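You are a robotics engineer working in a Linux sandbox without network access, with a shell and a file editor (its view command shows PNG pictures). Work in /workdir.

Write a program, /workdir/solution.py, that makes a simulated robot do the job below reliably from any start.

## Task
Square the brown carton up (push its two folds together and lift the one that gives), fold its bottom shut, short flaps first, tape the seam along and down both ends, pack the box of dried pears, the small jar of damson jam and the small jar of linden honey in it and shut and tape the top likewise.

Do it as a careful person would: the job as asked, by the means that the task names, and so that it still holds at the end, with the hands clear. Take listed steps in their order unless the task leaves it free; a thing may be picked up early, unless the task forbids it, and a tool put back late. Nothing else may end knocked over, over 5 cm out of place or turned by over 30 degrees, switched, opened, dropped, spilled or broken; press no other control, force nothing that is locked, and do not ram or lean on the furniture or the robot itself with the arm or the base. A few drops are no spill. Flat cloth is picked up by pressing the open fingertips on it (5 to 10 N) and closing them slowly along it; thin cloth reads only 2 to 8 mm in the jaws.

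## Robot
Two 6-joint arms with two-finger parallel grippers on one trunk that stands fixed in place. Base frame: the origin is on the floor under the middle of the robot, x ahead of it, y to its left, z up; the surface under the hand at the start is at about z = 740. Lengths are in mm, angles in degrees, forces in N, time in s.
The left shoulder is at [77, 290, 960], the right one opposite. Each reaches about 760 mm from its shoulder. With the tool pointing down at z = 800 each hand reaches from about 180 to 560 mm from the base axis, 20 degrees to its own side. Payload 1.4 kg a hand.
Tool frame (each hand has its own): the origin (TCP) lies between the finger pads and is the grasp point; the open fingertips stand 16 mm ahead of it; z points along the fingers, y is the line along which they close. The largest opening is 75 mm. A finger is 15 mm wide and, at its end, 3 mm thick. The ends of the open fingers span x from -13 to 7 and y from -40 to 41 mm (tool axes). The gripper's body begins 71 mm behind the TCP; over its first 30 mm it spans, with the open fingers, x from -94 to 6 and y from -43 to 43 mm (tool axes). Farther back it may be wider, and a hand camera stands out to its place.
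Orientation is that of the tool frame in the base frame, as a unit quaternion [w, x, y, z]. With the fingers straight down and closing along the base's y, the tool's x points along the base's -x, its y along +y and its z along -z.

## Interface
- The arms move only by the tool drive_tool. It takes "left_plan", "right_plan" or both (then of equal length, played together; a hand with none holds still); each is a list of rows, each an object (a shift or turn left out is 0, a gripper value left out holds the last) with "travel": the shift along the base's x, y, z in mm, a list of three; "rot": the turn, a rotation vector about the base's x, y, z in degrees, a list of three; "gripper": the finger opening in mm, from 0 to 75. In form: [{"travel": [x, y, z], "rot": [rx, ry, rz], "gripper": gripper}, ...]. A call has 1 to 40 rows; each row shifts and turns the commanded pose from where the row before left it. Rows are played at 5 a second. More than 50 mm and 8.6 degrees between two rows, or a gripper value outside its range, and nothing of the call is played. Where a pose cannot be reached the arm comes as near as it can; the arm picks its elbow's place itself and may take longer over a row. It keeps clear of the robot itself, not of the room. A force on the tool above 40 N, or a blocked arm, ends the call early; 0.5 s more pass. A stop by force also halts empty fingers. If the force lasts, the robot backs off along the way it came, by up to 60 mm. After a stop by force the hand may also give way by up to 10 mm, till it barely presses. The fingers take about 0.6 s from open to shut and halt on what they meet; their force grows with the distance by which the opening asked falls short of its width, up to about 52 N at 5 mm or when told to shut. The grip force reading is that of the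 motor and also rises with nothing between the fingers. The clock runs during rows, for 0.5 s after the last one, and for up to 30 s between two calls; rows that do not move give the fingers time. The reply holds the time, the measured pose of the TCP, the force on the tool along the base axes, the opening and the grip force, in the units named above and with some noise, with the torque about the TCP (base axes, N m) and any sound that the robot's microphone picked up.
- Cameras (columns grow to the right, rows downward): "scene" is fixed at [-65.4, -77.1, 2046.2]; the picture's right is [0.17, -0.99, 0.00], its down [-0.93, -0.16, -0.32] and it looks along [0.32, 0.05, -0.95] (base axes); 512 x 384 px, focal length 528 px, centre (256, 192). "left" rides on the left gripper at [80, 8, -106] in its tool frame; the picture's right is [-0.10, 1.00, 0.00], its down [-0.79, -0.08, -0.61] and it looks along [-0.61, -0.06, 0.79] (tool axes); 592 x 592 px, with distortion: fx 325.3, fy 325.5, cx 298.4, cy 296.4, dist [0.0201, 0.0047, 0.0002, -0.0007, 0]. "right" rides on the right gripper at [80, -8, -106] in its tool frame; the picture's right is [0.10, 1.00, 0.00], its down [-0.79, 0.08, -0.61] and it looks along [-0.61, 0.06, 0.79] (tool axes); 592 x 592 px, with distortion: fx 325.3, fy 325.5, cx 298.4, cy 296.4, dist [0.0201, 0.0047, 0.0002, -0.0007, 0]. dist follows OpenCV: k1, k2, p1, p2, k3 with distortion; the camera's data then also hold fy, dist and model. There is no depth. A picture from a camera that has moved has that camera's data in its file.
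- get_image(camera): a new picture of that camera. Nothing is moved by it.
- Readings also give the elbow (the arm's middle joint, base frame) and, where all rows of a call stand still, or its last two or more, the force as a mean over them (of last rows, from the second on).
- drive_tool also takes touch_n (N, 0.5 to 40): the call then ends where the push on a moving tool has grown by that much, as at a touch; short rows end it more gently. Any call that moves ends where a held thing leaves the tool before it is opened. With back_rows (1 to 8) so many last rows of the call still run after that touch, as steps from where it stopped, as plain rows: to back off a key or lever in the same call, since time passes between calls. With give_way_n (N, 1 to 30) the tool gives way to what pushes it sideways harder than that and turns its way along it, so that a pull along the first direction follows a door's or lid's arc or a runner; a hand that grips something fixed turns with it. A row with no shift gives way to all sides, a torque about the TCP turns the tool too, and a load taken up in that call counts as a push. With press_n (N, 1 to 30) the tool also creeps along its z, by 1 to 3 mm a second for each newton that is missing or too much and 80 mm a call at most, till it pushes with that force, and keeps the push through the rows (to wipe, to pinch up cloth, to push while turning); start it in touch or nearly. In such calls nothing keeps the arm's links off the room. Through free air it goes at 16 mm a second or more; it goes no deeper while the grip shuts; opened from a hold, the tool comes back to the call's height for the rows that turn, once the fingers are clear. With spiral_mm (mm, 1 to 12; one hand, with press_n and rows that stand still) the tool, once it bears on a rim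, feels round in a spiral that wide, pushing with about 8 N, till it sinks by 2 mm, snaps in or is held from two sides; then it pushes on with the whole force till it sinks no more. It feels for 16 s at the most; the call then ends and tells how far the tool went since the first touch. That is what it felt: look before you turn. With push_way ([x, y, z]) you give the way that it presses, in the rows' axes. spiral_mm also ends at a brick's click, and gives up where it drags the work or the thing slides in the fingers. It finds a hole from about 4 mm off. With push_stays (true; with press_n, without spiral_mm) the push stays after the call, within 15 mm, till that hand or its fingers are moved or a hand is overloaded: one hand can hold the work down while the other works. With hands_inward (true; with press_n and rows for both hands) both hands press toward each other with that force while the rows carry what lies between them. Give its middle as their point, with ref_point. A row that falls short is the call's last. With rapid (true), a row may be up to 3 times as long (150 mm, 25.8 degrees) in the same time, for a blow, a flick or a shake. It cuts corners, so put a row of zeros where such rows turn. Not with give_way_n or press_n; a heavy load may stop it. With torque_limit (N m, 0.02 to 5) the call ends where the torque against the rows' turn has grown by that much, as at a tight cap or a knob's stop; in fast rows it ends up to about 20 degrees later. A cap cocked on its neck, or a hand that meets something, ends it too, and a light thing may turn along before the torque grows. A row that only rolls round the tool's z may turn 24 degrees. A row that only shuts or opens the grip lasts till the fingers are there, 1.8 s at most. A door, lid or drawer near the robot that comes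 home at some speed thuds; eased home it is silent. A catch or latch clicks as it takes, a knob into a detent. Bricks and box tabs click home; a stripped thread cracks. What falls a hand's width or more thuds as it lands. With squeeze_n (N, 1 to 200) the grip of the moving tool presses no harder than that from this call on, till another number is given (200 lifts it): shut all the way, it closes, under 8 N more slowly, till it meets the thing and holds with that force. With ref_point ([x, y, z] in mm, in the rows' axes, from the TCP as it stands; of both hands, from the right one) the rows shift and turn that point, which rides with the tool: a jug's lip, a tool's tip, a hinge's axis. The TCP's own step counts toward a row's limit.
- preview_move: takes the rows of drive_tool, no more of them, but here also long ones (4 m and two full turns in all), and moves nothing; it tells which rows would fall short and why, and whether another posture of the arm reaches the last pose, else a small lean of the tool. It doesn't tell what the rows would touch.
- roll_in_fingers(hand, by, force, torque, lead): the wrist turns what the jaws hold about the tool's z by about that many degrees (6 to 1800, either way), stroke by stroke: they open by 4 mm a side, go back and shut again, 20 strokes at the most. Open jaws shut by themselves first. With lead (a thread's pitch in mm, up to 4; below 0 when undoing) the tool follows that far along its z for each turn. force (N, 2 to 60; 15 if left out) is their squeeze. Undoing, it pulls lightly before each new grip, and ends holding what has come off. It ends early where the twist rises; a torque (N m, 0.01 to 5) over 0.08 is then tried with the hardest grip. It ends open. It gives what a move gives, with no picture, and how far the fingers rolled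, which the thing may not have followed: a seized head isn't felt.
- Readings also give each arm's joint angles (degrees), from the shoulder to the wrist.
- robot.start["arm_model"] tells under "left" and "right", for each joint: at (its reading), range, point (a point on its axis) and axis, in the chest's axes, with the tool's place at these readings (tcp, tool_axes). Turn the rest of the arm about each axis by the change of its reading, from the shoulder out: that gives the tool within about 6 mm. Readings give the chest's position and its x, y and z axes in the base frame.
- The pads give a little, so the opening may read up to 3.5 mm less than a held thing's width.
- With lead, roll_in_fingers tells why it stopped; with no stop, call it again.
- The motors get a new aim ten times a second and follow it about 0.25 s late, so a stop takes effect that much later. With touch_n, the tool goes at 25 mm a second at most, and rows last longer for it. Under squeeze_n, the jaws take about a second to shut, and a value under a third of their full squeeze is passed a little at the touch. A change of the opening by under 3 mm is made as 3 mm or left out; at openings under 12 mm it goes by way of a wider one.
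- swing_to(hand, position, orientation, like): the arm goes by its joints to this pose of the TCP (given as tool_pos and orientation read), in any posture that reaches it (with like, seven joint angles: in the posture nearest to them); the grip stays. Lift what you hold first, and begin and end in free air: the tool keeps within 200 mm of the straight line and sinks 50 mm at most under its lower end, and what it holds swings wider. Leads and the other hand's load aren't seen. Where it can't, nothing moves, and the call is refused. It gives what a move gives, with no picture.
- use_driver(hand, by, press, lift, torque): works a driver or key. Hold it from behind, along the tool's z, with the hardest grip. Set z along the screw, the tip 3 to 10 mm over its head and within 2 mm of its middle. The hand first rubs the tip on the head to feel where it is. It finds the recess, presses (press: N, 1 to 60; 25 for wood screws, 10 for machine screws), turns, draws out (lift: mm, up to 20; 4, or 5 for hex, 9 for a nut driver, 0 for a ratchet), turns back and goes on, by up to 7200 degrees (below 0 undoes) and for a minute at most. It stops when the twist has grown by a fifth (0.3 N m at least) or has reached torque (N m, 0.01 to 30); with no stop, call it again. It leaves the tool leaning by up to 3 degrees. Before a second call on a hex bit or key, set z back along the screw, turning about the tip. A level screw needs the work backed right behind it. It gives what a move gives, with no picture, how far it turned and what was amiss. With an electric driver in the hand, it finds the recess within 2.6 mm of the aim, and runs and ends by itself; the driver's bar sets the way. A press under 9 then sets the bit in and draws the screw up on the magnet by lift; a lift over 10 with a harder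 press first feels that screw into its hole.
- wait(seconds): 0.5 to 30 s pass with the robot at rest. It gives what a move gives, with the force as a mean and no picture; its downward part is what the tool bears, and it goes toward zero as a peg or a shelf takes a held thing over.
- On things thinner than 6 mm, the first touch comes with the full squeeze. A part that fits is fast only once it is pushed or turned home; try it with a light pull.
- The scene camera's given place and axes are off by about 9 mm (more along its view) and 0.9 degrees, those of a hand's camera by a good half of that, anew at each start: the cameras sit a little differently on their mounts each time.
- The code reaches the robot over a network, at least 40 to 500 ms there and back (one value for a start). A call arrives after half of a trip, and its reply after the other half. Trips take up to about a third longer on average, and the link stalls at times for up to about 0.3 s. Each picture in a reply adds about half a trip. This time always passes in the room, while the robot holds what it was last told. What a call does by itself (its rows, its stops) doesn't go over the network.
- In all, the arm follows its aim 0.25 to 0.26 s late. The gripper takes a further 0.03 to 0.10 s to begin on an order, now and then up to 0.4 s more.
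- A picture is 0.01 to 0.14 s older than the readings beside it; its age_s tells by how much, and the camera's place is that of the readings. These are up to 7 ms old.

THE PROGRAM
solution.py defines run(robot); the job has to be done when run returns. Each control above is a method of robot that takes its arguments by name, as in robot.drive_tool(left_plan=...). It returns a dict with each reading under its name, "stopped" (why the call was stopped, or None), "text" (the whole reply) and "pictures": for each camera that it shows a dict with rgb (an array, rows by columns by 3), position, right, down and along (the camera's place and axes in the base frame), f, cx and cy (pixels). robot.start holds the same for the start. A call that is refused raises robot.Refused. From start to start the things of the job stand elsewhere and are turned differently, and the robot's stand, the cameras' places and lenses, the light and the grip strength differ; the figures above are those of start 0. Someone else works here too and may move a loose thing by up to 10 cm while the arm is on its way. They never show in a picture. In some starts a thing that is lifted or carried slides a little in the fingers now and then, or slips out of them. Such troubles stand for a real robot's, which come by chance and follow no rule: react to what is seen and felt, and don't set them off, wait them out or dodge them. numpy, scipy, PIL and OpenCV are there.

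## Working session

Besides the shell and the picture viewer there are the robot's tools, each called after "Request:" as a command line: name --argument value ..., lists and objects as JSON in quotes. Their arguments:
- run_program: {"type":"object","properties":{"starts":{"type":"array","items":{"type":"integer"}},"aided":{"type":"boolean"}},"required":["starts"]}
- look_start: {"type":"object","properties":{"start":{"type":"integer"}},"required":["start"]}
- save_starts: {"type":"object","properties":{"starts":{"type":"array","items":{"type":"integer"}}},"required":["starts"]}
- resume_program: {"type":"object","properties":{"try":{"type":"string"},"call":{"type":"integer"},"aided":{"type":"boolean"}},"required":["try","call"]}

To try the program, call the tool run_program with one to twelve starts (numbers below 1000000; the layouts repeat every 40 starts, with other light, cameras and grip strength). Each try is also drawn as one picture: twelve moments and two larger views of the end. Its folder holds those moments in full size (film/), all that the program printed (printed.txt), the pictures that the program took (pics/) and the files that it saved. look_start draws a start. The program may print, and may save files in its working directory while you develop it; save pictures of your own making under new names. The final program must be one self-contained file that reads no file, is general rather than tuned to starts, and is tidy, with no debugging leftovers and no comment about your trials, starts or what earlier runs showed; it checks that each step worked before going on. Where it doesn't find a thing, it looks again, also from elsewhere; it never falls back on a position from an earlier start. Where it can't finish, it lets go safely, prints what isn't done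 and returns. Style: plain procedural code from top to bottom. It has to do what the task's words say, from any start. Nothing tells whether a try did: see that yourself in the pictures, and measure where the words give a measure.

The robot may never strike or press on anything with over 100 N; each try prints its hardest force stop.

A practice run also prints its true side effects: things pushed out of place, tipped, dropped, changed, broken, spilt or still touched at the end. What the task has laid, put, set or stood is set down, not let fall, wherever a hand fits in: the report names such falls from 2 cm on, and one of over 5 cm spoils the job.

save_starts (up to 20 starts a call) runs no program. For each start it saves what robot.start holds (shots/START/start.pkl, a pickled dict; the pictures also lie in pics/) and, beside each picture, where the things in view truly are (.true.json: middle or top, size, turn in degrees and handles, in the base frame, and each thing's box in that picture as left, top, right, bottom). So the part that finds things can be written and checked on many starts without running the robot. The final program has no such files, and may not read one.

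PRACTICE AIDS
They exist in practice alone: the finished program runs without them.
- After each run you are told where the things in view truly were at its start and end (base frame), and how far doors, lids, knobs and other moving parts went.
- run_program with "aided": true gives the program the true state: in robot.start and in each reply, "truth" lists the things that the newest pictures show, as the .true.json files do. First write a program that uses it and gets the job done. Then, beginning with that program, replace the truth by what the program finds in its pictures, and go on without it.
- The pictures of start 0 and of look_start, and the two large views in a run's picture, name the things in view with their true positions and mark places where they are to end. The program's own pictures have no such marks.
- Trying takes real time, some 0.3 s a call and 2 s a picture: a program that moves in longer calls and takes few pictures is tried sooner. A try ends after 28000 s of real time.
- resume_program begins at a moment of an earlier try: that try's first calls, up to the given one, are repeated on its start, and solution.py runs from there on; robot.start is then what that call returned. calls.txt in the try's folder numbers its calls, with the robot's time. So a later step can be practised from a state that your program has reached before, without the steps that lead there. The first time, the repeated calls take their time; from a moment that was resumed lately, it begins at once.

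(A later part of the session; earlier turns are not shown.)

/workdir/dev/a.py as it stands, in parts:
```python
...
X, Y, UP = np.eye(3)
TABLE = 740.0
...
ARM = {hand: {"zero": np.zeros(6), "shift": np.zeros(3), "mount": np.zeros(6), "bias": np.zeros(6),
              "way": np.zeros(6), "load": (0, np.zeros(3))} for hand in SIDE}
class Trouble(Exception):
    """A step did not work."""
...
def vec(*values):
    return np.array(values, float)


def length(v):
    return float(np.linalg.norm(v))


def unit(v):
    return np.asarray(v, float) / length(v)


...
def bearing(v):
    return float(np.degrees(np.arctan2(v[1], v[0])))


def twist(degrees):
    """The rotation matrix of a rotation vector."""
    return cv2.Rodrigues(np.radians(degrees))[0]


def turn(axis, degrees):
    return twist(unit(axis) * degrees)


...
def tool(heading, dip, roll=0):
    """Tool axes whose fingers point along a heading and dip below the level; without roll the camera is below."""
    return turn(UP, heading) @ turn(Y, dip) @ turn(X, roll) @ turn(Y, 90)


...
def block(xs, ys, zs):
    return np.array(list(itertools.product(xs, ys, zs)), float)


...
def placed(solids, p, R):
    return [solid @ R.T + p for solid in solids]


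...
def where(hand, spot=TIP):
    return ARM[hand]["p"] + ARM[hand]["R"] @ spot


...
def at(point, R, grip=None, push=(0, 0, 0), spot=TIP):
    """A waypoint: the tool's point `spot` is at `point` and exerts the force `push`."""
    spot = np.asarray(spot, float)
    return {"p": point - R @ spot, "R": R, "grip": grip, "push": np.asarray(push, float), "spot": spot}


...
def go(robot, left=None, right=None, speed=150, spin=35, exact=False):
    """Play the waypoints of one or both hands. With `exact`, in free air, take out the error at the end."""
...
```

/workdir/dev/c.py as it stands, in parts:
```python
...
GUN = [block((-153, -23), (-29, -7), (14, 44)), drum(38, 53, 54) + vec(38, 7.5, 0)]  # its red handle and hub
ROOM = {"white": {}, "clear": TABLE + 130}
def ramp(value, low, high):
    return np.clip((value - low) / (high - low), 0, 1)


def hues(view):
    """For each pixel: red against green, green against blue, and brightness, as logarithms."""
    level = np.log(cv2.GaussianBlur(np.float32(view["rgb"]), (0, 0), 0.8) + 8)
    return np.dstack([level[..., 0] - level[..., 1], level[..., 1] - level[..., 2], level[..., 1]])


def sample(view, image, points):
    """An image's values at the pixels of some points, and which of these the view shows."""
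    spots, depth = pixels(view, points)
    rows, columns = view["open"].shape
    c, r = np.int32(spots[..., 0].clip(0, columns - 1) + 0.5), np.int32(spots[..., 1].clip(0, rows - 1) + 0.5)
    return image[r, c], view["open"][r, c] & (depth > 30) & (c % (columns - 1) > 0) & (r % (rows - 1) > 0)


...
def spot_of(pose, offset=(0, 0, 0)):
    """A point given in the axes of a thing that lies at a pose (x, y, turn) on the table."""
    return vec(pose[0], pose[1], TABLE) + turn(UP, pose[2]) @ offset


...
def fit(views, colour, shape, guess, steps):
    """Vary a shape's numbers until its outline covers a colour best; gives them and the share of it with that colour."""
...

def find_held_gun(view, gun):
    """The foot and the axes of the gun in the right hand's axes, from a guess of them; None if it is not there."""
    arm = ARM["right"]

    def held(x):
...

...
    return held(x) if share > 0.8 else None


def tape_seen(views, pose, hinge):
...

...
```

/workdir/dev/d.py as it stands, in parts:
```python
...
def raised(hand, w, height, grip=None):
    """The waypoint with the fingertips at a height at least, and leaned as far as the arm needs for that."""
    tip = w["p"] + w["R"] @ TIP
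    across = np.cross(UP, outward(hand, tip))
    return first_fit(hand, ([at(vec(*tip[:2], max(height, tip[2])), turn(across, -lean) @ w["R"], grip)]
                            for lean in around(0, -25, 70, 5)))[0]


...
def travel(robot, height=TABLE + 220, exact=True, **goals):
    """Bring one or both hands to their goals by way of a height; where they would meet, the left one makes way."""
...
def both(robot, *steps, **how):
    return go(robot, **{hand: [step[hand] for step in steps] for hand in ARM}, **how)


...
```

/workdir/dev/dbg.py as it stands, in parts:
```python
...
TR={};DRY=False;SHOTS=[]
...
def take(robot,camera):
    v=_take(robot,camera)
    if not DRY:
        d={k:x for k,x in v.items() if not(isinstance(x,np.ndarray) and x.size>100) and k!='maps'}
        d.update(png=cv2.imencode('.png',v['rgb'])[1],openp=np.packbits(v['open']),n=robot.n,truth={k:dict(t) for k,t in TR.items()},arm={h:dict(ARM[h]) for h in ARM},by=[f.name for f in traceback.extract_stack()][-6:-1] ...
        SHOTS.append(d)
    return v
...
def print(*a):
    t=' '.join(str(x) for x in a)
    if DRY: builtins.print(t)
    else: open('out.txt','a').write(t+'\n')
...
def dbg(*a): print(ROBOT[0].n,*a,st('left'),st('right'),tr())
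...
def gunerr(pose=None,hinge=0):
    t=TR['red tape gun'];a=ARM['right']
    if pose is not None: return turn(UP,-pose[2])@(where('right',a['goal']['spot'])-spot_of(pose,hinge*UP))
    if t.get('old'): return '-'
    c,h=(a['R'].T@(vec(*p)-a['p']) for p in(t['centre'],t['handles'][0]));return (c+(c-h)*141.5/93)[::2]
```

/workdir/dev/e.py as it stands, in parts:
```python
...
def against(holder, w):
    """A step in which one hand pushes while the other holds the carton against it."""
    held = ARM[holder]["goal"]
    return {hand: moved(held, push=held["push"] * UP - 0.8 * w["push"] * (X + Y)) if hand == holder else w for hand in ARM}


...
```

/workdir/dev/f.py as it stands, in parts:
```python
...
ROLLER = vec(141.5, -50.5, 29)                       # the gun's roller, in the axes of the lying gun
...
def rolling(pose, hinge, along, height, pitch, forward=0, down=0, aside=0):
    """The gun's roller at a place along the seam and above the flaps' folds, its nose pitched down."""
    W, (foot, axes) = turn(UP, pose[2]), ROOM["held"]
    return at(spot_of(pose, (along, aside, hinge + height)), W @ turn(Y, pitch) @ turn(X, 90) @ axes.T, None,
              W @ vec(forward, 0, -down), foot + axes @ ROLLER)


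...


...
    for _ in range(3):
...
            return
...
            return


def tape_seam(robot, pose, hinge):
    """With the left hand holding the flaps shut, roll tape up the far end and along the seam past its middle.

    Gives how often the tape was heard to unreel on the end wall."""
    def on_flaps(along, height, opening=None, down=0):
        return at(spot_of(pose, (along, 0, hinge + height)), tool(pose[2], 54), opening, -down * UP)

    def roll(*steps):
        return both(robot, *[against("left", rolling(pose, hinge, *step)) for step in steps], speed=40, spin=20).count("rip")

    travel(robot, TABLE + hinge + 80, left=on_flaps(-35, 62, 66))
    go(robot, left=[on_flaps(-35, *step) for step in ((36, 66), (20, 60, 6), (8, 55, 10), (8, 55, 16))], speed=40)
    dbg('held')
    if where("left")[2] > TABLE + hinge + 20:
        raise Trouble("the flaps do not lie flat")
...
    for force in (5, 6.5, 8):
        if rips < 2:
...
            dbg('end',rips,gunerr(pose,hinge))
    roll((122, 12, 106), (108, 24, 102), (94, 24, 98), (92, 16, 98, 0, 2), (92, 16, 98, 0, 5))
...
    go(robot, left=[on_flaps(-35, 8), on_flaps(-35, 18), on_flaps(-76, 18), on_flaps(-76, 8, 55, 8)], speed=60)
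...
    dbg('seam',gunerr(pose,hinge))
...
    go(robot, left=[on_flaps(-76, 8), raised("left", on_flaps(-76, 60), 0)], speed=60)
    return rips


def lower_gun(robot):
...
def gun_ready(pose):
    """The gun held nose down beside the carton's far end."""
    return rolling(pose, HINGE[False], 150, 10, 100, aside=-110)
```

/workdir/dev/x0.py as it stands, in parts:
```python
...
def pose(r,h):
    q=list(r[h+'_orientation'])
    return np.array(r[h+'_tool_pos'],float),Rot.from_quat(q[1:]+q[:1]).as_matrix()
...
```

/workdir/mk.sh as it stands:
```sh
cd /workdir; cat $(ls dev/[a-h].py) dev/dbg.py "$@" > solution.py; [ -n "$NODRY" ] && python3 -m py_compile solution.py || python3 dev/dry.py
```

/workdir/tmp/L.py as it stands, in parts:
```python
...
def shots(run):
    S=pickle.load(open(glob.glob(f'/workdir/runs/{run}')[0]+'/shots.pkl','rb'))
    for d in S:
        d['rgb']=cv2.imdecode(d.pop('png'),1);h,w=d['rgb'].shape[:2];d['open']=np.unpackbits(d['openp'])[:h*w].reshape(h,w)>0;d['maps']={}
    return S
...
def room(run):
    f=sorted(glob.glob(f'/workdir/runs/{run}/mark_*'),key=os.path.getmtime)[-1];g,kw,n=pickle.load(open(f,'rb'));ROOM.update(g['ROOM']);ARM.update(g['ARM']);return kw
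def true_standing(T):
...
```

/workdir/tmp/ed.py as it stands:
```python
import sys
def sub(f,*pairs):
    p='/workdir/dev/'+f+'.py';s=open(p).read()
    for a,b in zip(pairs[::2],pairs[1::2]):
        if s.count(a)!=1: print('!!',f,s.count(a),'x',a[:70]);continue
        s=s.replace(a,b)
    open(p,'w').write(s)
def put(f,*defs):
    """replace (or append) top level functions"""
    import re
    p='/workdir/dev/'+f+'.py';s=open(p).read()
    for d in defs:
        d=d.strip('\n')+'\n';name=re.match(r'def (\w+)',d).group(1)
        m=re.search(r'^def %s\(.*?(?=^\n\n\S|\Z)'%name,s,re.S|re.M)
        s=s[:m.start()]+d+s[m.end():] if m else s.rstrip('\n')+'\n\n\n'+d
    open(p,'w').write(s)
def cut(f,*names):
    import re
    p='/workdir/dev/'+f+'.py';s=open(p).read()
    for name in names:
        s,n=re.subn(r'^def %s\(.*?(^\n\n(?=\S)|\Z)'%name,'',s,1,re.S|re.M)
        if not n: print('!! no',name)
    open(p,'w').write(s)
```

View /workdir/tmp/m.png

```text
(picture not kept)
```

```bash
cd /workdir/tmp && cat > e1.py <<'E'
from ed import *
put('c','''
def find_held_gun(view, gun):
    """The foot and the axes of the gun in the right hand's axes, from a guess of them; None if it is not there."""
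    arm = ARM["right"]

    def held(x):
        return vec(x[0], x[1], 0) + turn(UP, x[2]) @ gun[0], turn(UP, x[2]) @ gun[1]

    x, share = fit([view], "red", lambda x: placed(placed(GUN, *held(x)), arm["p"], arm["R"]), np.zeros(3), (4, 1, 1))
    return held(x) if share > 0.8 else None
''','''
def find_roller(before, after, point, axes):
    """How far beside and above a point the gun's roller has come into a view along the seam; None if it has not."""
    offsets = block((0,), range(-70, 71), range(-50, 51)).reshape(141, 101, 3) @ axes.T
    change, shown = sample(after, np.abs(hues(after) - hues(before))[..., :2].sum(2), point + offsets)
    stamp = np.full((71, 45), -0.5, np.float32)
    stamp[10:-10, 10:] = 1
    score = cv2.filter2D(np.float32(shown * (2 * ramp(change, 0.12, 0.3) - 1)), -1, stamp / stamp.clip(0).sum())[30:-30, 25:-25]
    return offsets[30:-30, 25:-25].reshape(-1, 3)[score.argmax()] if score.max() > 0.4 else None
''')
put('f','''
def tape_seam(robot, pose, hinge):
    """With the left hand holding the flaps shut, roll tape up the far end and along the seam past its middle.

    Gives how often the tape was heard to unreel on the end wall."""
    def on_flaps(along, height, opening=None, down=0):
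        return at(spot_of(pose, (along, 0, hinge + height)), tool(pose[2], 54), opening, -down * UP)

    def roll(*steps):
        return both(robot, *[against("left", rolling(pose, hinge, *step)) for step in steps], speed=40, spin=20).count("rip")

    travel(robot, TABLE + hinge + 80, left=on_flaps(-35, 62, 66))
    go(robot, left=[on_flaps(-35, *step) for step in ((36, 66), (20, 60, 6), (8, 55, 10), (8, 55, 16))], speed=40)
    dbg('held')
    if where("left")[2] > TABLE + hinge + 20:
        raise Trouble("the flaps do not lie flat")
    aim_roller(robot, pose, hinge)
    go(robot, right=[rolling(pose, hinge, *step) for step in ((150, 20, 102), (150, -30, 104), (134, -46, 108))], speed=80, exact=True)
    rips, seam = 0, turn(UP, pose[2]) @ X
    for force in (5, 6.5, 8):
        if rips < 2:
            rips += roll((122, -46, 108), (116, -46, 108, -2), (116, -46, 108, -force))
            shift_roller(seam * np.clip((spot_of(pose, 116 * X) - where("right", ARM["right"]["goal"]["spot"])) @ seam, -20, 20))
            rips += roll((116, -8, 108, -force)) + roll((120, -8, 108))
            dbg('end',rips,gunerr(pose,hinge))
    roll((122, 12, 106), (108, 24, 102), (94, 24, 98), (92, 16, 98, 0, 2), (92, 16, 98, 0, 5))
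    roll((24, 16, 98, -1, 5))
    go(robot, left=[on_flaps(-35, 8), on_flaps(-35, 18), on_flaps(-76, 18), on_flaps(-76, 8, 55, 8)], speed=60)
    roll((-22, 16, 98, -1, 5))
    dbg('seam',gunerr(pose,hinge))
    go(robot, right=[rolling(pose, hinge, *step) for step in ((-20, 45, 100), (110, 45, 100, 0, 0, -40))] + [gun_ready(pose)], speed=90)
    go(robot, left=[on_flaps(-76, 8), raised("left", on_flaps(-76, 60), 0)], speed=60)
    return rips
''')
sub('f','''def tape_seam(robot, pose, hinge):''','''def shift_roller(error):
    """Note that the roller lies this far from where it was reckoned to be, as the gun has turned or slid in the fingers."""
    foot, axes = ROOM["held"]
    reckoned = foot + axes @ ROLLER
    found = reckoned + ARM["right"]["R"].T @ error
    axes = twist(np.degrees(np.cross(unit(reckoned), unit(found)))) @ axes
    ROOM["held"] = (found - axes @ ROLLER, axes)


def aim_roller(robot, pose, hinge):
    """Hold the roller beyond the seam's far end, where the left camera sees how far off the seam it is."""
    before = take(robot, "left")
    for _ in range(3):
        hover = rolling(pose, hinge, 130, 36, 100)
        go(robot, right=[hover] * 3, speed=80)
        error = find_roller(before, take(robot, "left"), where("right", hover["spot"]), turn(UP, pose[2]))
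        dbg('aim',error if error is None else turn(UP,-pose[2])@error)
        if error is None:
            return
        shift_roller(error)
        if length(error) < 12:
            return


def tape_seam(robot, pose, hinge):''')
E
python3 e1.py; cat > t55.py <<'E'
from L import *
S=[s for s in shots(sys.argv[1]) if 'tape_seam' in s['by'] and s['camera']=='left'];room(sys.argv[1]);ims=[]
for b,s in((S[0],S[1]),(S[5],S[6]),(S[0],S[0])):
    ARM.update(s['arm']);p,_,_,up=true_standing(s['truth']);W=turn(UP,p[2]);a=ARM['right']
    e=find_roller(b,s,where('right',a['goal']['spot']),W);print(e if e is None else W.T@e)
E
python3 t55.py '078*'; cd ..; cat dev/d.py
```

```text
[-0. 13. 10.]
[0. 1. 4.]
None


# ---------------------------------------------------------------- looking round

SURVEY = [((300, 150, 985), (-15, 85, 0)), ((430, 190, 930), (0, 75, 25)), ((400, 150, 890), (-20, 40, 0)),
          ((450, 230, 960), (-45, 45, -90)), ((330, 200, 920), (-50, 55, -40)), ((440, 400, 970), (-55, 60, -20)),
          ((400, 300, 900), (-30, 35, 55)), ((330, 370, 990), (0, 83, 0))]
HEAVE = 4 * UP                                       # a light push, in N


def around(best, low, high, step=8):
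    """Values between two limits, those nearest to the best one first."""
    return sorted(np.r_[np.arange(best, low - 1, -step), np.arange(best + step, high + 1, step)], key=lambda v: abs(v - best))


def outward(hand, point):
    """The level way from a hand's shoulder to a point."""
    return vec(point[0] - 60, point[1] - 300 * SIDE[hand], 0)


def first_fit(hand, options, need=6):
    """The first of some lists of waypoints that the hand reaches with room to spare, else the best of them."""
    best = None
    for option in options:
        spare = margin(hand, *option)
        if spare > need:
            return option
        if best is None or spare > best[0]:
            best = (spare, option)
    if best is None or best[0] < -3:
        raise Trouble("the %s hand finds no way to its work" % hand)
    return best[1]


def raised(hand, w, height, grip=None):
    """The waypoint with the fingertips at a height at least, and leaned as far as the arm needs for that."""
    tip = w["p"] + w["R"] @ TIP
    across = np.cross(UP, outward(hand, tip))
    return first_fit(hand, ([at(vec(*tip[:2], max(height, tip[2])), turn(across, -lean) @ w["R"], grip)]
                            for lean in around(0, -25, 70, 5)))[0]


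def over_to(hand, w, height):
    """Waypoints that go up to a height, across, and down to w."""
    up = raised(hand, ARM[hand]["goal"], height)
    return [up] + swing(hand, raised(hand, w, height, w["grip"]), up) + [w]


def crowded(one, other):
    """Whether two hands at these waypoints are close together."""
    return cdist(*(HAND @ w["R"].T + w["p"] for w in (one, other))).min() < 50


def travel(robot, height=TABLE + 220, exact=True, **goals):
    """Bring one or both hands to their goals by way of a height; where they would meet, the left one makes way."""
    paths = {hand: over_to(hand, w, height) for hand, w in goals.items()}
    if len(paths) == 2 and any(crowded(*[path[:i][-1] for path in paths.values()]) for i in range(1, 16)):
        for hand, w in (("left", resting("left")), ("right", goals["right"]), ("left", goals["left"])):
            travel(robot, height, exact, **{hand: w})
        return
    for hand in goals:
        ARM[hand]["bias"] = np.zeros(6)
    go(robot, **paths, speed=220, spin=42, exact=exact)


def resting(hand):
    return at(vec(300, 340 * SIDE[hand], TABLE + 240), tool(5 * SIDE[hand], 70))


def rest(robot, *hands):
    travel(robot, exact=False, **{hand: resting(hand) for hand in hands})


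def viewing(hand, target, distance, slope, aside=0):
    """A waypoint from which the hand's camera looks down at a target; where the hand must roll, its fingers go outward."""
    heading, sight = bearing(outward(hand, target)) + aside, turn(Y, 24)
    return first_fit(hand, ([at(target, tool(heading, dip, -roll * SIDE[hand]) @ sight, 75, spot=vec(80, 0, -106) + far * sight[2])]
                            for dip in around(slope, 10, 85, 6) for roll in range(0, 106, 15)
                            for far in (distance, distance + 50, distance - 50)))[0]


def look(robot, target, distance, slope, hands=None, aside=0, height=TABLE + 220):
    """Pictures of a target from the given hands, or else from those on its side while the other one rests."""
    goals = {} if hands else {hand: resting(hand) for hand in ARM}
    hands = hands or [hand for hand, s in SIDE.items() if target[1] * s > -170]
    for hand in hands:
        goals[hand] = viewing(hand, target + 40 * (len(hands) - 1) * SIDE[hand] * Y, distance, slope, aside)
    if len(hands) == 2 and crowded(*goals.values()):
        hands, goals["left"] = ["right"], resting("left")
    travel(robot, height, False, **goals)
    pause(robot, 0.7)
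    return [take(robot, hand) for hand in hands]


def look_round(robot, swerve=0):
    """Pictures of the whole table from many postures of both arms."""
    views = []
    rest(robot, *ARM)
    for point, (heading, dip, roll) in SURVEY:
        go(robot, **{hand: swing(hand, at(vec(1, s, 1) * point, tool(heading * s + swerve, dip, roll * s), 0))
                     for hand, s in SIDE.items()}, speed=240, spin=42)
        pause(robot, 0.7)
        views += [take(robot, hand) for hand in ARM]
    return views


def footprint(name, pose):
    """Discs (x, y, radius) that cover a thing on the table."""
    discs = {"gun": [(-130, -18, 28), (-80, -18, 28), (-30, -20, 35), (38, 8, 56), (120, -35, 45)],
             BOX: [(-30, 0, 30), (0, 0, 27), (30, 0, 30)]}.get(name, [(0, 0, 27)])
    return np.array([(*spot_of(pose, (x, y, 0))[:2], radius) for x, y, radius in discs])


def room_round(discs, but=None):
    """The least gap between some discs and the loose things that are known to be on the table."""
    others = np.vstack([footprint(name, ROOM[name]) for name in (*GOODS, "gun") if name != but and ROOM.get(name) is not None]
                       + [(0, 0, 0)])
    return (np.linalg.norm(discs[:, None, :2] - others[:, :2], axis=2) - discs[:, None, 2] - others[:, 2]).min()


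def hand_room(w, but=None):
    """The least gap between the low parts of a hand at a waypoint and the loose things."""
    points = np.vstack(placed(gripper_solids(w["grip"] or 0) + [BOOM, MOTOR, (MOTOR[::2] + MOTOR[1::2]) / 2], w["p"], w["R"]))
    low = points[points[:, 2] < TABLE + 82]
    return room_round(low * vec(1, 1, 0) + 4 * UP, but) if len(low) else np.inf


def touch_table(robot, views):
    """Put both hands' fingertips lightly on bare spots of the table; gives the joint angles there."""
    bare = cv2.erode(np.uint8(plan_view(views, "table", TABLE) > 0), np.ones((13, 13), np.uint8)) > 0
    goals, touches = {}, {}
    for hand, s in SIDE.items():
        spots = sorted(table_grid(TABLE)[::4, ::4][bare[::4, ::4]], key=lambda p: length(p - vec(400, 200 * s, TABLE)))
        options = ([at(p, tool(bearing(outward(hand, p)), 90), 0)] for p in spots if p[1] * s > 60 and inside_table(p, 25))
        goals[hand] = first_fit(hand, (option for option in options if hand_room(option[0]) > 20))[0]
    travel(robot, TABLE + 130, **{hand: moved(w, 20 * UP, 0) for hand, w in goals.items()})
    for depth in (0, 5, 10, 15, 20):
        if len(touches) < 2:
            go(robot, **{hand: moved(w, -depth * UP, push=-HEAVE) for hand, w in goals.items() if hand not in touches}, speed=30)
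            pause(robot, 0.5)
            touches.update({hand: arm["q"] - arm["zero"] for hand, arm in ARM.items() if where(hand)[2] > TABLE - depth - 1})
    go(robot, **{hand: moved(w, 130 * UP) for hand, w in goals.items()})
    rest(robot, *ARM)
    return list(touches.items())


def find_all(views, points):
    find_edges(views, points)
    ROOM["gun"], ROOM["flat"] = find_gun(views), find_flat(views)
    if ROOM["gun"] is None or ROOM["flat"] is None:
        return False
    ROOM.update({name: find_good(views, name) for name in GOODS})
    return all(ROOM[name] is not None for name in GOODS)


def recalibrate(robot, views, pairs, touches=()):
    points = calibrate(views, pairs, touches)
    if points is None:
        set_errors(np.zeros(30))
    pause(robot, 0.5)
    for hand, arm in ARM.items():
        arm["goal"] = at(where(hand), arm["R"])
    for view in views:
        view["place"], view["axes"] = camera_pose(view)
    return points is not None and find_all(views, points)


def survey(robot):
    """Learn the arms' errors, and find the table, the carton, the things to be packed and the tape gun."""
    views = []
    for swerve in (0, -15, 15):
        views = views[-16:] + look_round(robot, swerve)
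        balance(views)
        pairs = matches(views)
        if recalibrate(robot, views, pairs) and recalibrate(robot, views, pairs, touch_table(robot, views)):
            ROOM["home"] = ROOM["gun"]
            ROOM["work"] = min(max(415, ROOM["near"] + 85), ROOM["back"] - 142)
            return
    raise Trouble("the carton, the tape gun or a thing to be packed was not found")


# ---------------------------------------------------------------- picking and putting

def find(views, name, allowed=None):
    return find_gun(views) if name == "gun" else find_good(views, name, allowed)


def seek(robot, name):
    """Look for a thing that is not where it was, first round that place and then all over the table."""
    seen = find(look(robot, spot_of(ROOM[name]), 380, 55, ("right" if name == "gun" else "left",)), name)
    for target in (vec(400, 200, TABLE), vec(550, 50, TABLE), vec(330, -50, TABLE), vec(450, -350, TABLE)):
        if seen is None:
            seen = find(look(robot, target, 420, 43), name)
    if seen is None:
        raise Trouble("the %s was not found again" % name)
    ROOM[name] = seen


def backed(w, distance, grip=None):
    return moved(w, -distance * w["R"] @ UP, grip)


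def grasp_at(pose, point, R, pad, opening=75):
    """A grasp that puts the tool's point `pad` on a point of a thing; the waypoint's spot is the thing's foot."""
    return at(spot_of(pose), R, opening, spot=pad + R.T @ (spot_of(pose) - spot_of(pose, point)))


def carried(grasp, pose, goal, lift=0, grip=None):
    """The waypoint that puts a thing, taken at a pose with this grasp, at another pose."""
    return at(spot_of(goal, lift * UP), turn(UP, goal[2] - pose[2]) @ grasp["R"], grip, spot=grasp["spot"])


def choose_grasp(hand, name, grasps, spare=0):
    """The first grasp that the hand can reach clear of other things, or None."""
    for w in grasps:
        if min(margin(hand, w, backed(w, 60), moved(w, 25 * UP)) - 2, hand_room(w, name), hand_room(backed(w, 60, w["grip"]), name)) > 3 + spare:
            return w
    return None


def pick(robot, name, grasps):
    """Take hold of a thing after a last look at it; gives the grasp, or None if none is within reach."""
    hand, width, weight, squeeze = ("right", 21, 3.8, 200) if name == "gun" else ("left", 44, 1.3, 25 if GOODS[name][1] is LID else 12)
    for _ in range(7):
        planned = choose_grasp(hand, name, grasps(ROOM[name]))
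        if planned is None:
            return None
        travel(robot, ROOM["clear"], **{hand: backed(planned, 60, 75)})
        seen = find([take(robot, hand)], name, near(ROOM[name], 130))
        if seen is None:
            seek(robot, name)
            continue
        ROOM[name] = seen
        w = min(grasps(seen), key=lambda w: length(turn_between(w["R"], planned["R"])) + length(w["p"] - planned["p"]))
        if length(w["p"] - planned["p"]) > 12 or length(turn_between(w["R"], planned["R"])) > 8:
            continue
        go(robot, **{hand: backed(w, 30, w["grip"])}, speed=80, exact=True)
        go(robot, **{hand: w}, speed=50, exact=True)
        if abs(grip(robot, hand, 0, squeeze) - width) < 5:
            ARM[hand].update(load=(weight, w["spot"]), taken=w)
            dbg_pick(name)
            return w
        grip(robot, hand, 75)
        go(robot, **{hand: backed(w, 60)}, speed=80)
    raise Trouble("the %s could not be taken hold of" % name)


def let_go(robot, hand, opening):
    w = ARM[hand]["goal"]
    ARM[hand]["load"] = (0, TIP)
    go(robot, **{hand: moved(w)})
    grip(robot, hand, opening)
    go(robot, **{hand: backed(w, 50)}, speed=70)


def loose_grasps(name, pose):
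    """Ways to take one of the goods with the left hand, the steepest first."""
    ahead = bearing(outward("left", pose))
    if GOODS[name][1] is LID:
        return [grasp_at(pose, 66 * UP, tool(ahead + aside, dip), vec(-1, 0, 5))
                for dip in around(90, 26, 122) for aside in (0, 30, -30, 60, -60)]
    return [grasp_at(pose, 47 * UP, tool(pose[2] + end, dip), vec(0, 0, 0)) for dip in around(90, 50, 122) for end in (0, 180)]


def packing_grasps(name, pose):
    """Grasps from straight above that leave the hand's body room between the open flaps."""
    if GOODS[name][1] is LID:
        return [grasp_at(pose, 66 * UP, tool(bearing(outward("left", pose)) + aside, 90), vec(-1, 0, 7)) for aside in around(0, -90, 90, 15)]
    return [grasp_at(pose, vec(-30 * end, 0, 44), tool(pose[2] + 90 - 90 * end, 90), TIP, 66) for end in (1, -1)]


def parked(name, pose, ready, spare=0):
    """Whether a thing is out of the way of the work and, if it is to be ready, can be taken for packing."""
    discs = footprint(name, pose)
    return ((discs[:, 1] - discs[:, 2]).min() > 198 + spare and room_round(discs, name) > 8 + spare
            and (not ready or choose_grasp("left", name, packing_grasps(name, pose), spare / 2) is not None))


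def ways_to_park(name, grasp):
    """Waypoints that take a held thing to free places at the left; a narrow table's near end is kept for the box."""
    pose, first = ROOM[name], max(290, ROOM["near"] + 33)
    kept = 140 * (ROOM["left"] < 335 and name != BOX and ROOM[BOX] is not None)
    spots = sorted(block(np.arange(first + kept, 630, 8), np.arange(min(400, ROOM["left"] - 33), 230, -7), (0,)), key=lambda p: p[0] - p[1] / 5)
    wishes = (np.interp(ROOM["left"] - first, (-30, 100), (18, 45)), True), (18, True), (18, False)
    for (gap, ready), (x, y, _), aside in itertools.product(wishes, spots, around(0, -60, 60, 20)):
        goal = vec(x, y, pose[2] + bearing(outward("left", (x, y))) - bearing(outward("left", pose)) + aside)
        discs, down = footprint(name, goal), carried(grasp, pose, goal)
        if (inside_table(discs, 32).all() and room_round(discs, name) > gap and margin("left", down) > 4
                and min(hand_room(backed(down, far, 65), name) for far in (0, 50)) > 8 and parked(name, goal, ready, 10)):
            course = np.linspace(pose, goal, 15)
            low = min(min(room_round(footprint(name, p), name), hand_room(carried(grasp, pose, p, 15, 46), name)) for p in course) > 20
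            yield [raised("left", carried(grasp, pose, p, 25 if low else 95), 0) for p in course[::7]] + [moved(down, 12 * UP)]


def pull_nearer(robot, name):
    """Draw the box nearer with a fingertip on its top, mostly along its length so that it does not tip."""
    seek(robot, name)
    pose = ROOM[name]
    ahead = outward("left", pose)
    along, across = (-np.sign(way @ ahead) * way for way in turn(UP, pose[2]).T[:2])

    def options():
        for end, far, aside in itertools.product((along, -along), (100, 60), (40, 20)):
            pull = far * (end * np.cos(np.radians(aside)) + across * np.sin(np.radians(aside)))
            top = spot_of(pose, 60 * UP) + 12 * end - 17 * across
            if pull @ unit(ahead) < -20 and min(room_round(footprint(name, pose + t * pull), name) for t in (0.3, 0.6, 1)) > 12:
                paths = ([at(top + shift, tool(bearing(ahead), dip, roll), 0) for shift in (15 * UP, 0 * UP, pull)]
                         for dip in range(70, 20, -7) for roll in (-90, 90))
                yield from (path for path in paths if min(hand_room(w, name) for w in path) > 8)

    above, on, end = first_fit("left", options())
    travel(robot, ROOM["clear"], left=above)
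    go(robot, left=[moved(on, push=-HEAVE), moved(end, push=-HEAVE), end, moved(end, 40 * UP)], speed=45)
    ROOM[name] = pose + end["p"] - on["p"]
    seek(robot, name)


def park(robot, name, ready=False):
    """Move one of the goods to the left, out of the way."""
    put_down = False
    for _ in range(8):
        if parked(name, ROOM[name], ready or not put_down):
            return
        grasp = pick(robot, name, lambda pose: loose_grasps(name, pose))
        if grasp is None:
            if GOODS[name][1] is LID:
                break
            pull_nearer(robot, name)
            continue
        path = first_fit("left", ways_to_park(name, grasp), 4)
        go(robot, left=path, speed=100, exact=True)
        go(robot, left=moved(path[-1], -14 * UP), speed=30)
        let_go(robot, "left", 68)
        put_down = True
        foot = path[-1]["p"] + path[-1]["R"] @ grasp["spot"]
        ROOM[name] = vec(*foot[:2], ROOM[name][2] + turn_between(grasp["R"], path[-1]["R"])[2])
        seen = find([take(robot, "left")], name, near(foot, 60))
        if seen is None:
            seek(robot, name)
        else:
            ROOM[name] = seen
    raise Trouble("the %s could not be moved out of the way" % name)


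def make_room(robot):
    for name in sorted(GOODS, key=lambda name: length(outward("left", ROOM[name]))):
        park(robot, name)


# ---------------------------------------------------------------- squaring the carton up

def look_flat(robot):
    for aside in (0, 25, -25):
        seen = find_flat(look(robot, spot_of(ROOM["flat"]), 380, 43, aside=aside, height=TABLE + 130))
        if seen is not None:
            ROOM["flat"] = seen
            return seen
    raise Trouble("the flat carton was not found again")


def dragging(path, force):
    """The path with a push along it, to overcome friction."""
    return path[:1] + [dict(b, push=b["push"] + force * (b["p"] - a["p"]) / (length(b["p"] - a["p"]) + 0.5)) for a, b in zip(path, path[1:])]


def steer(robot, course, left_tip, press=4):
    """Lead the carton through a course of poses with two fingertips on its top, the right one across from the left."""
    def options(s):
        for dip, inward, follow in itertools.product(around(74, 26, 98), (35, 55, 15), (1, 0.5)):
            path = dragging([at(spot_of(p, vec(s, s, 1) * left_tip), tool(follow * (p[2] - course[:, 2].mean()) - s * inward, dip), 0, -press * UP)
                             for p in course], 0.62 * press)
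            yield [moved(path[0], 20 * UP, 0)] + path + [moved(path[-1]), moved(path[-1], 20 * UP)]

    paths = {hand: first_fit(hand, options(s)) for hand, s in SIDE.items()}
    travel(robot, TABLE + max(130, left_tip[2] + 40), **{hand: path[0] for hand, path in paths.items()})
    go(robot, **{hand: path[1:] for hand, path in paths.items()}, speed=55, spin=15)


def lay_out(robot):
    """Slide the flat carton until it lies between the arms; gives its lowest wall's pose."""
    goal = vec(min(max(412, ROOM["near"] + 65), ROOM["back"] - 132), -105, -90)
    for attempt in range(7):
        pose = look_flat(robot)
        error = vec(*(goal - pose)[:2], wrap(goal[2] - pose[2]))
        if length(error[:2]) < 15 + 3 * attempt and abs(error[2]) < 4 + attempt:
            return vec(*spot_of(pose, -70 * X)[:2], pose[2])
        step = np.clip(error[2], -50, 50)
        course = np.linspace(pose, (*goal[:2], pose[2] + step), 7)
        for p in course[1:]:
            p[0] -= max(0, np.vstack(on_table(FLAT, p))[:, 0].max() - ROOM["back"] + 10)
        steer(robot, course, (115 * turn(UP, -pose[2] - step / 2) @ Y).clip((-115, -95, 9), (115, 95, 9)))
    raise Trouble("the flat carton could not be slid into place")


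def fold_hands(pose, angle, force, holder="left", away=0, up=0):
    """One fingertip at the tube's fold on the table, the other at the fold across from it, lifted by an angle."""
    a = turn(UP, pose[2]) @ X * SIDE[holder]
    far = turn(UP, pose[2]) @ Y
    low = spot_of(pose) - 103 * a + 2 * UP
    high = spot_of(pose) + 100 * a + 2 * UP + 142 * (a * np.cos(np.radians(angle)) + UP * np.sin(np.radians(angle)))
    slope, lean = np.interp(angle, (60, 110), (1, 0.65)), np.interp(angle, (20, 100), (0, 0.2))
    return {holder: at(low - away * a + up * UP, frame(a - slope * UP, -far), 0, force * a - 3.5 * UP * (up == 0)),
            "right" if holder == "left" else "left":
                at(high + away * a + up * UP, frame(0.18 * a - UP + lean * far, -far), 0, force * unit(low - high))}


def both(robot, *steps, **how):
    return go(robot, **{hand: [step[hand] for step in steps] for hand in ARM}, **how)


def square_up(robot):
    """Push the flat carton's folds together and lift one, on past square, so that it springs back to square."""
    for _ in range(8):
        pose, corner = look_lying(robot) if "carton" in ROOM else (None, 2)
        if 76 < corner < 100:
            return pose
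        if corner < 20:
            pose = ROOM["carton"] = lay_out(robot)
        holder, start = ("left", corner) if corner < 90 else ("right", 180 - corner)
        travel(robot, TABLE + (130 if corner < 10 else 200), **fold_hands(pose, start - 2, 0, holder, 18, 12))
        both(robot, fold_hands(pose, start - 2, 0, holder, 12), fold_hands(pose, start - 2, 0, holder), speed=30)
        if corner < 20:
            both(robot, *[fold_hands(pose, angle, force) for angle, force in
                          ((0, 6), (6, 6), (7, 24), (7, 24), (7, 24), (12, 19), (20, 12), (30, 7), (42, 4))], speed=30)
        if length(where("left") - where("right")) > 332:
            both(robot, fold_hands(pose, 3, 4), fold_hands(pose, 0, 0), fold_hands(pose, 0, 0, away=20, up=5), speed=40)
        else:
            angles = np.linspace(max(start, 50), 134, 8)
            both(robot, *[fold_hands(pose, angle, 2, holder) for angle in angles], speed=45)
            pause(robot, 5)
            both(robot, *[fold_hands(pose, angle, 0, holder) for angle in np.linspace(134, 78, 5)],
                 fold_hands(pose, 78, 0, holder, 35, 10), speed=45)
    raise Trouble("the carton could not be squared up")


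def look_lying(robot):
    """The pose of the lying tube and the angle between its walls."""
    guess = ROOM["carton"]
    for aside in (0, 20, -20):
        seen = find_lying(look(robot, spot_of(guess, 50 * UP), 400, 42, aside=aside), guess, (85, 10))
        if seen:
            ROOM["carton"] = seen[0]
            return seen
    raise Trouble("the carton was not found again")
```

```bash
cd /workdir/tmp && cat > e1.py <<'E'
from ed import *
sub('f','''    for force in (5, 6.5, 8):
        if rips < 2:
            rips += roll((122, -46, 108), (116, -46, 108, -2), (116, -46, 108, -force))
''','''    for force, aside in ((5, 0), (6.5, -8), (8, 8)):
        if rips < 2:
            rips += roll(*[(along, -46, 108, -push, 0, aside) for along, push in ((122, 0), (116, 2), (116, force))])
''','''            rips += roll((116, -8, 108, -force)) + roll((120, -8, 108))
            dbg('end',rips,gunerr(pose,hinge))
''','''            dbg('end',rips,gunerr(pose,hinge))
            rips += roll((116, -8, 108, -force, 0, aside), (120, -8, 108, 0, 0, aside))
''','''    roll((24, 16, 98, -1, 5))
''','''    dbg('top',rips,gunerr(pose,hinge))
    roll((24, 16, 98, -1, 5))
''')
sub('dbg','''    if pose is not None: return turn(UP,-pose[2])@(where('right',a['goal']['spot'])-spot_of(pose,hinge*UP))
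''','''    if pose is not None:
        p=true_standing(TR)[0];W=turn(UP,p[2]);c,h=(W.T@(vec(*x)-spot_of(p,hinge*UP)) for x in(t['centre'],t['handles'][0]));d=c-h
        return 'read %s true %s'%((turn(UP,-pose[2])@(where('right',ROOM['held'][0]+ROOM['held'][1]@ROLLER)-spot_of(pose,hinge*UP))).round(),(c+turn(Y,11-bearing(d[::2]))@vec(141.5,d[1]*1.52,-50.5)).round() if not t.get('old') else '-')
''','''    t=TR['red tape gun'];a=ARM['right']
''','''    if not TR: return ''
    t=TR['red tape gun'];a=ARM['right']
''')
E
python3 e1.py; cd ..; sed -i 's/^LAST=.*/LAST=99/' dev/x.py; M=m2 ./mk.sh dev/x.py | tail -3; cat ss.sh oo.sh; nproc
```

```text
ALL DONE
dry left [-22. -18.  41. -68.  14. -95.] [ 50.  60. 148.  87. 111.  92.] t=928
dry right [-38. -20.  46. -69.  10. -92.] [ 52.  54. 147.  85. 141.  98.] t=928
# short status of a batch
cd /workdir; n=${1:-$(ls runs | tail -1 | cut -c1-3)}; for d in runs/${n}_*; do echo "== $d $(grep MARK $d/out.txt | awk '{printf "%s@%s ",$2,$4}')"; grep -E "^Trouble|FAILED|ALL DONE|^END|^run line|could not be drawn" $d/out.txt | cut -c1-${W:-150} | uniq -c | cut -c7-; done
# out.txt of all starts of the latest (or given) run
cd /workdir; n=${1:-$(ls runs | tail -1 | cut -c1-3)}; for d in runs/${n}_*; do echo "== $d"; cut -c1-${W:-230} $d/out.txt | tail -${T:-60}; done
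2
```

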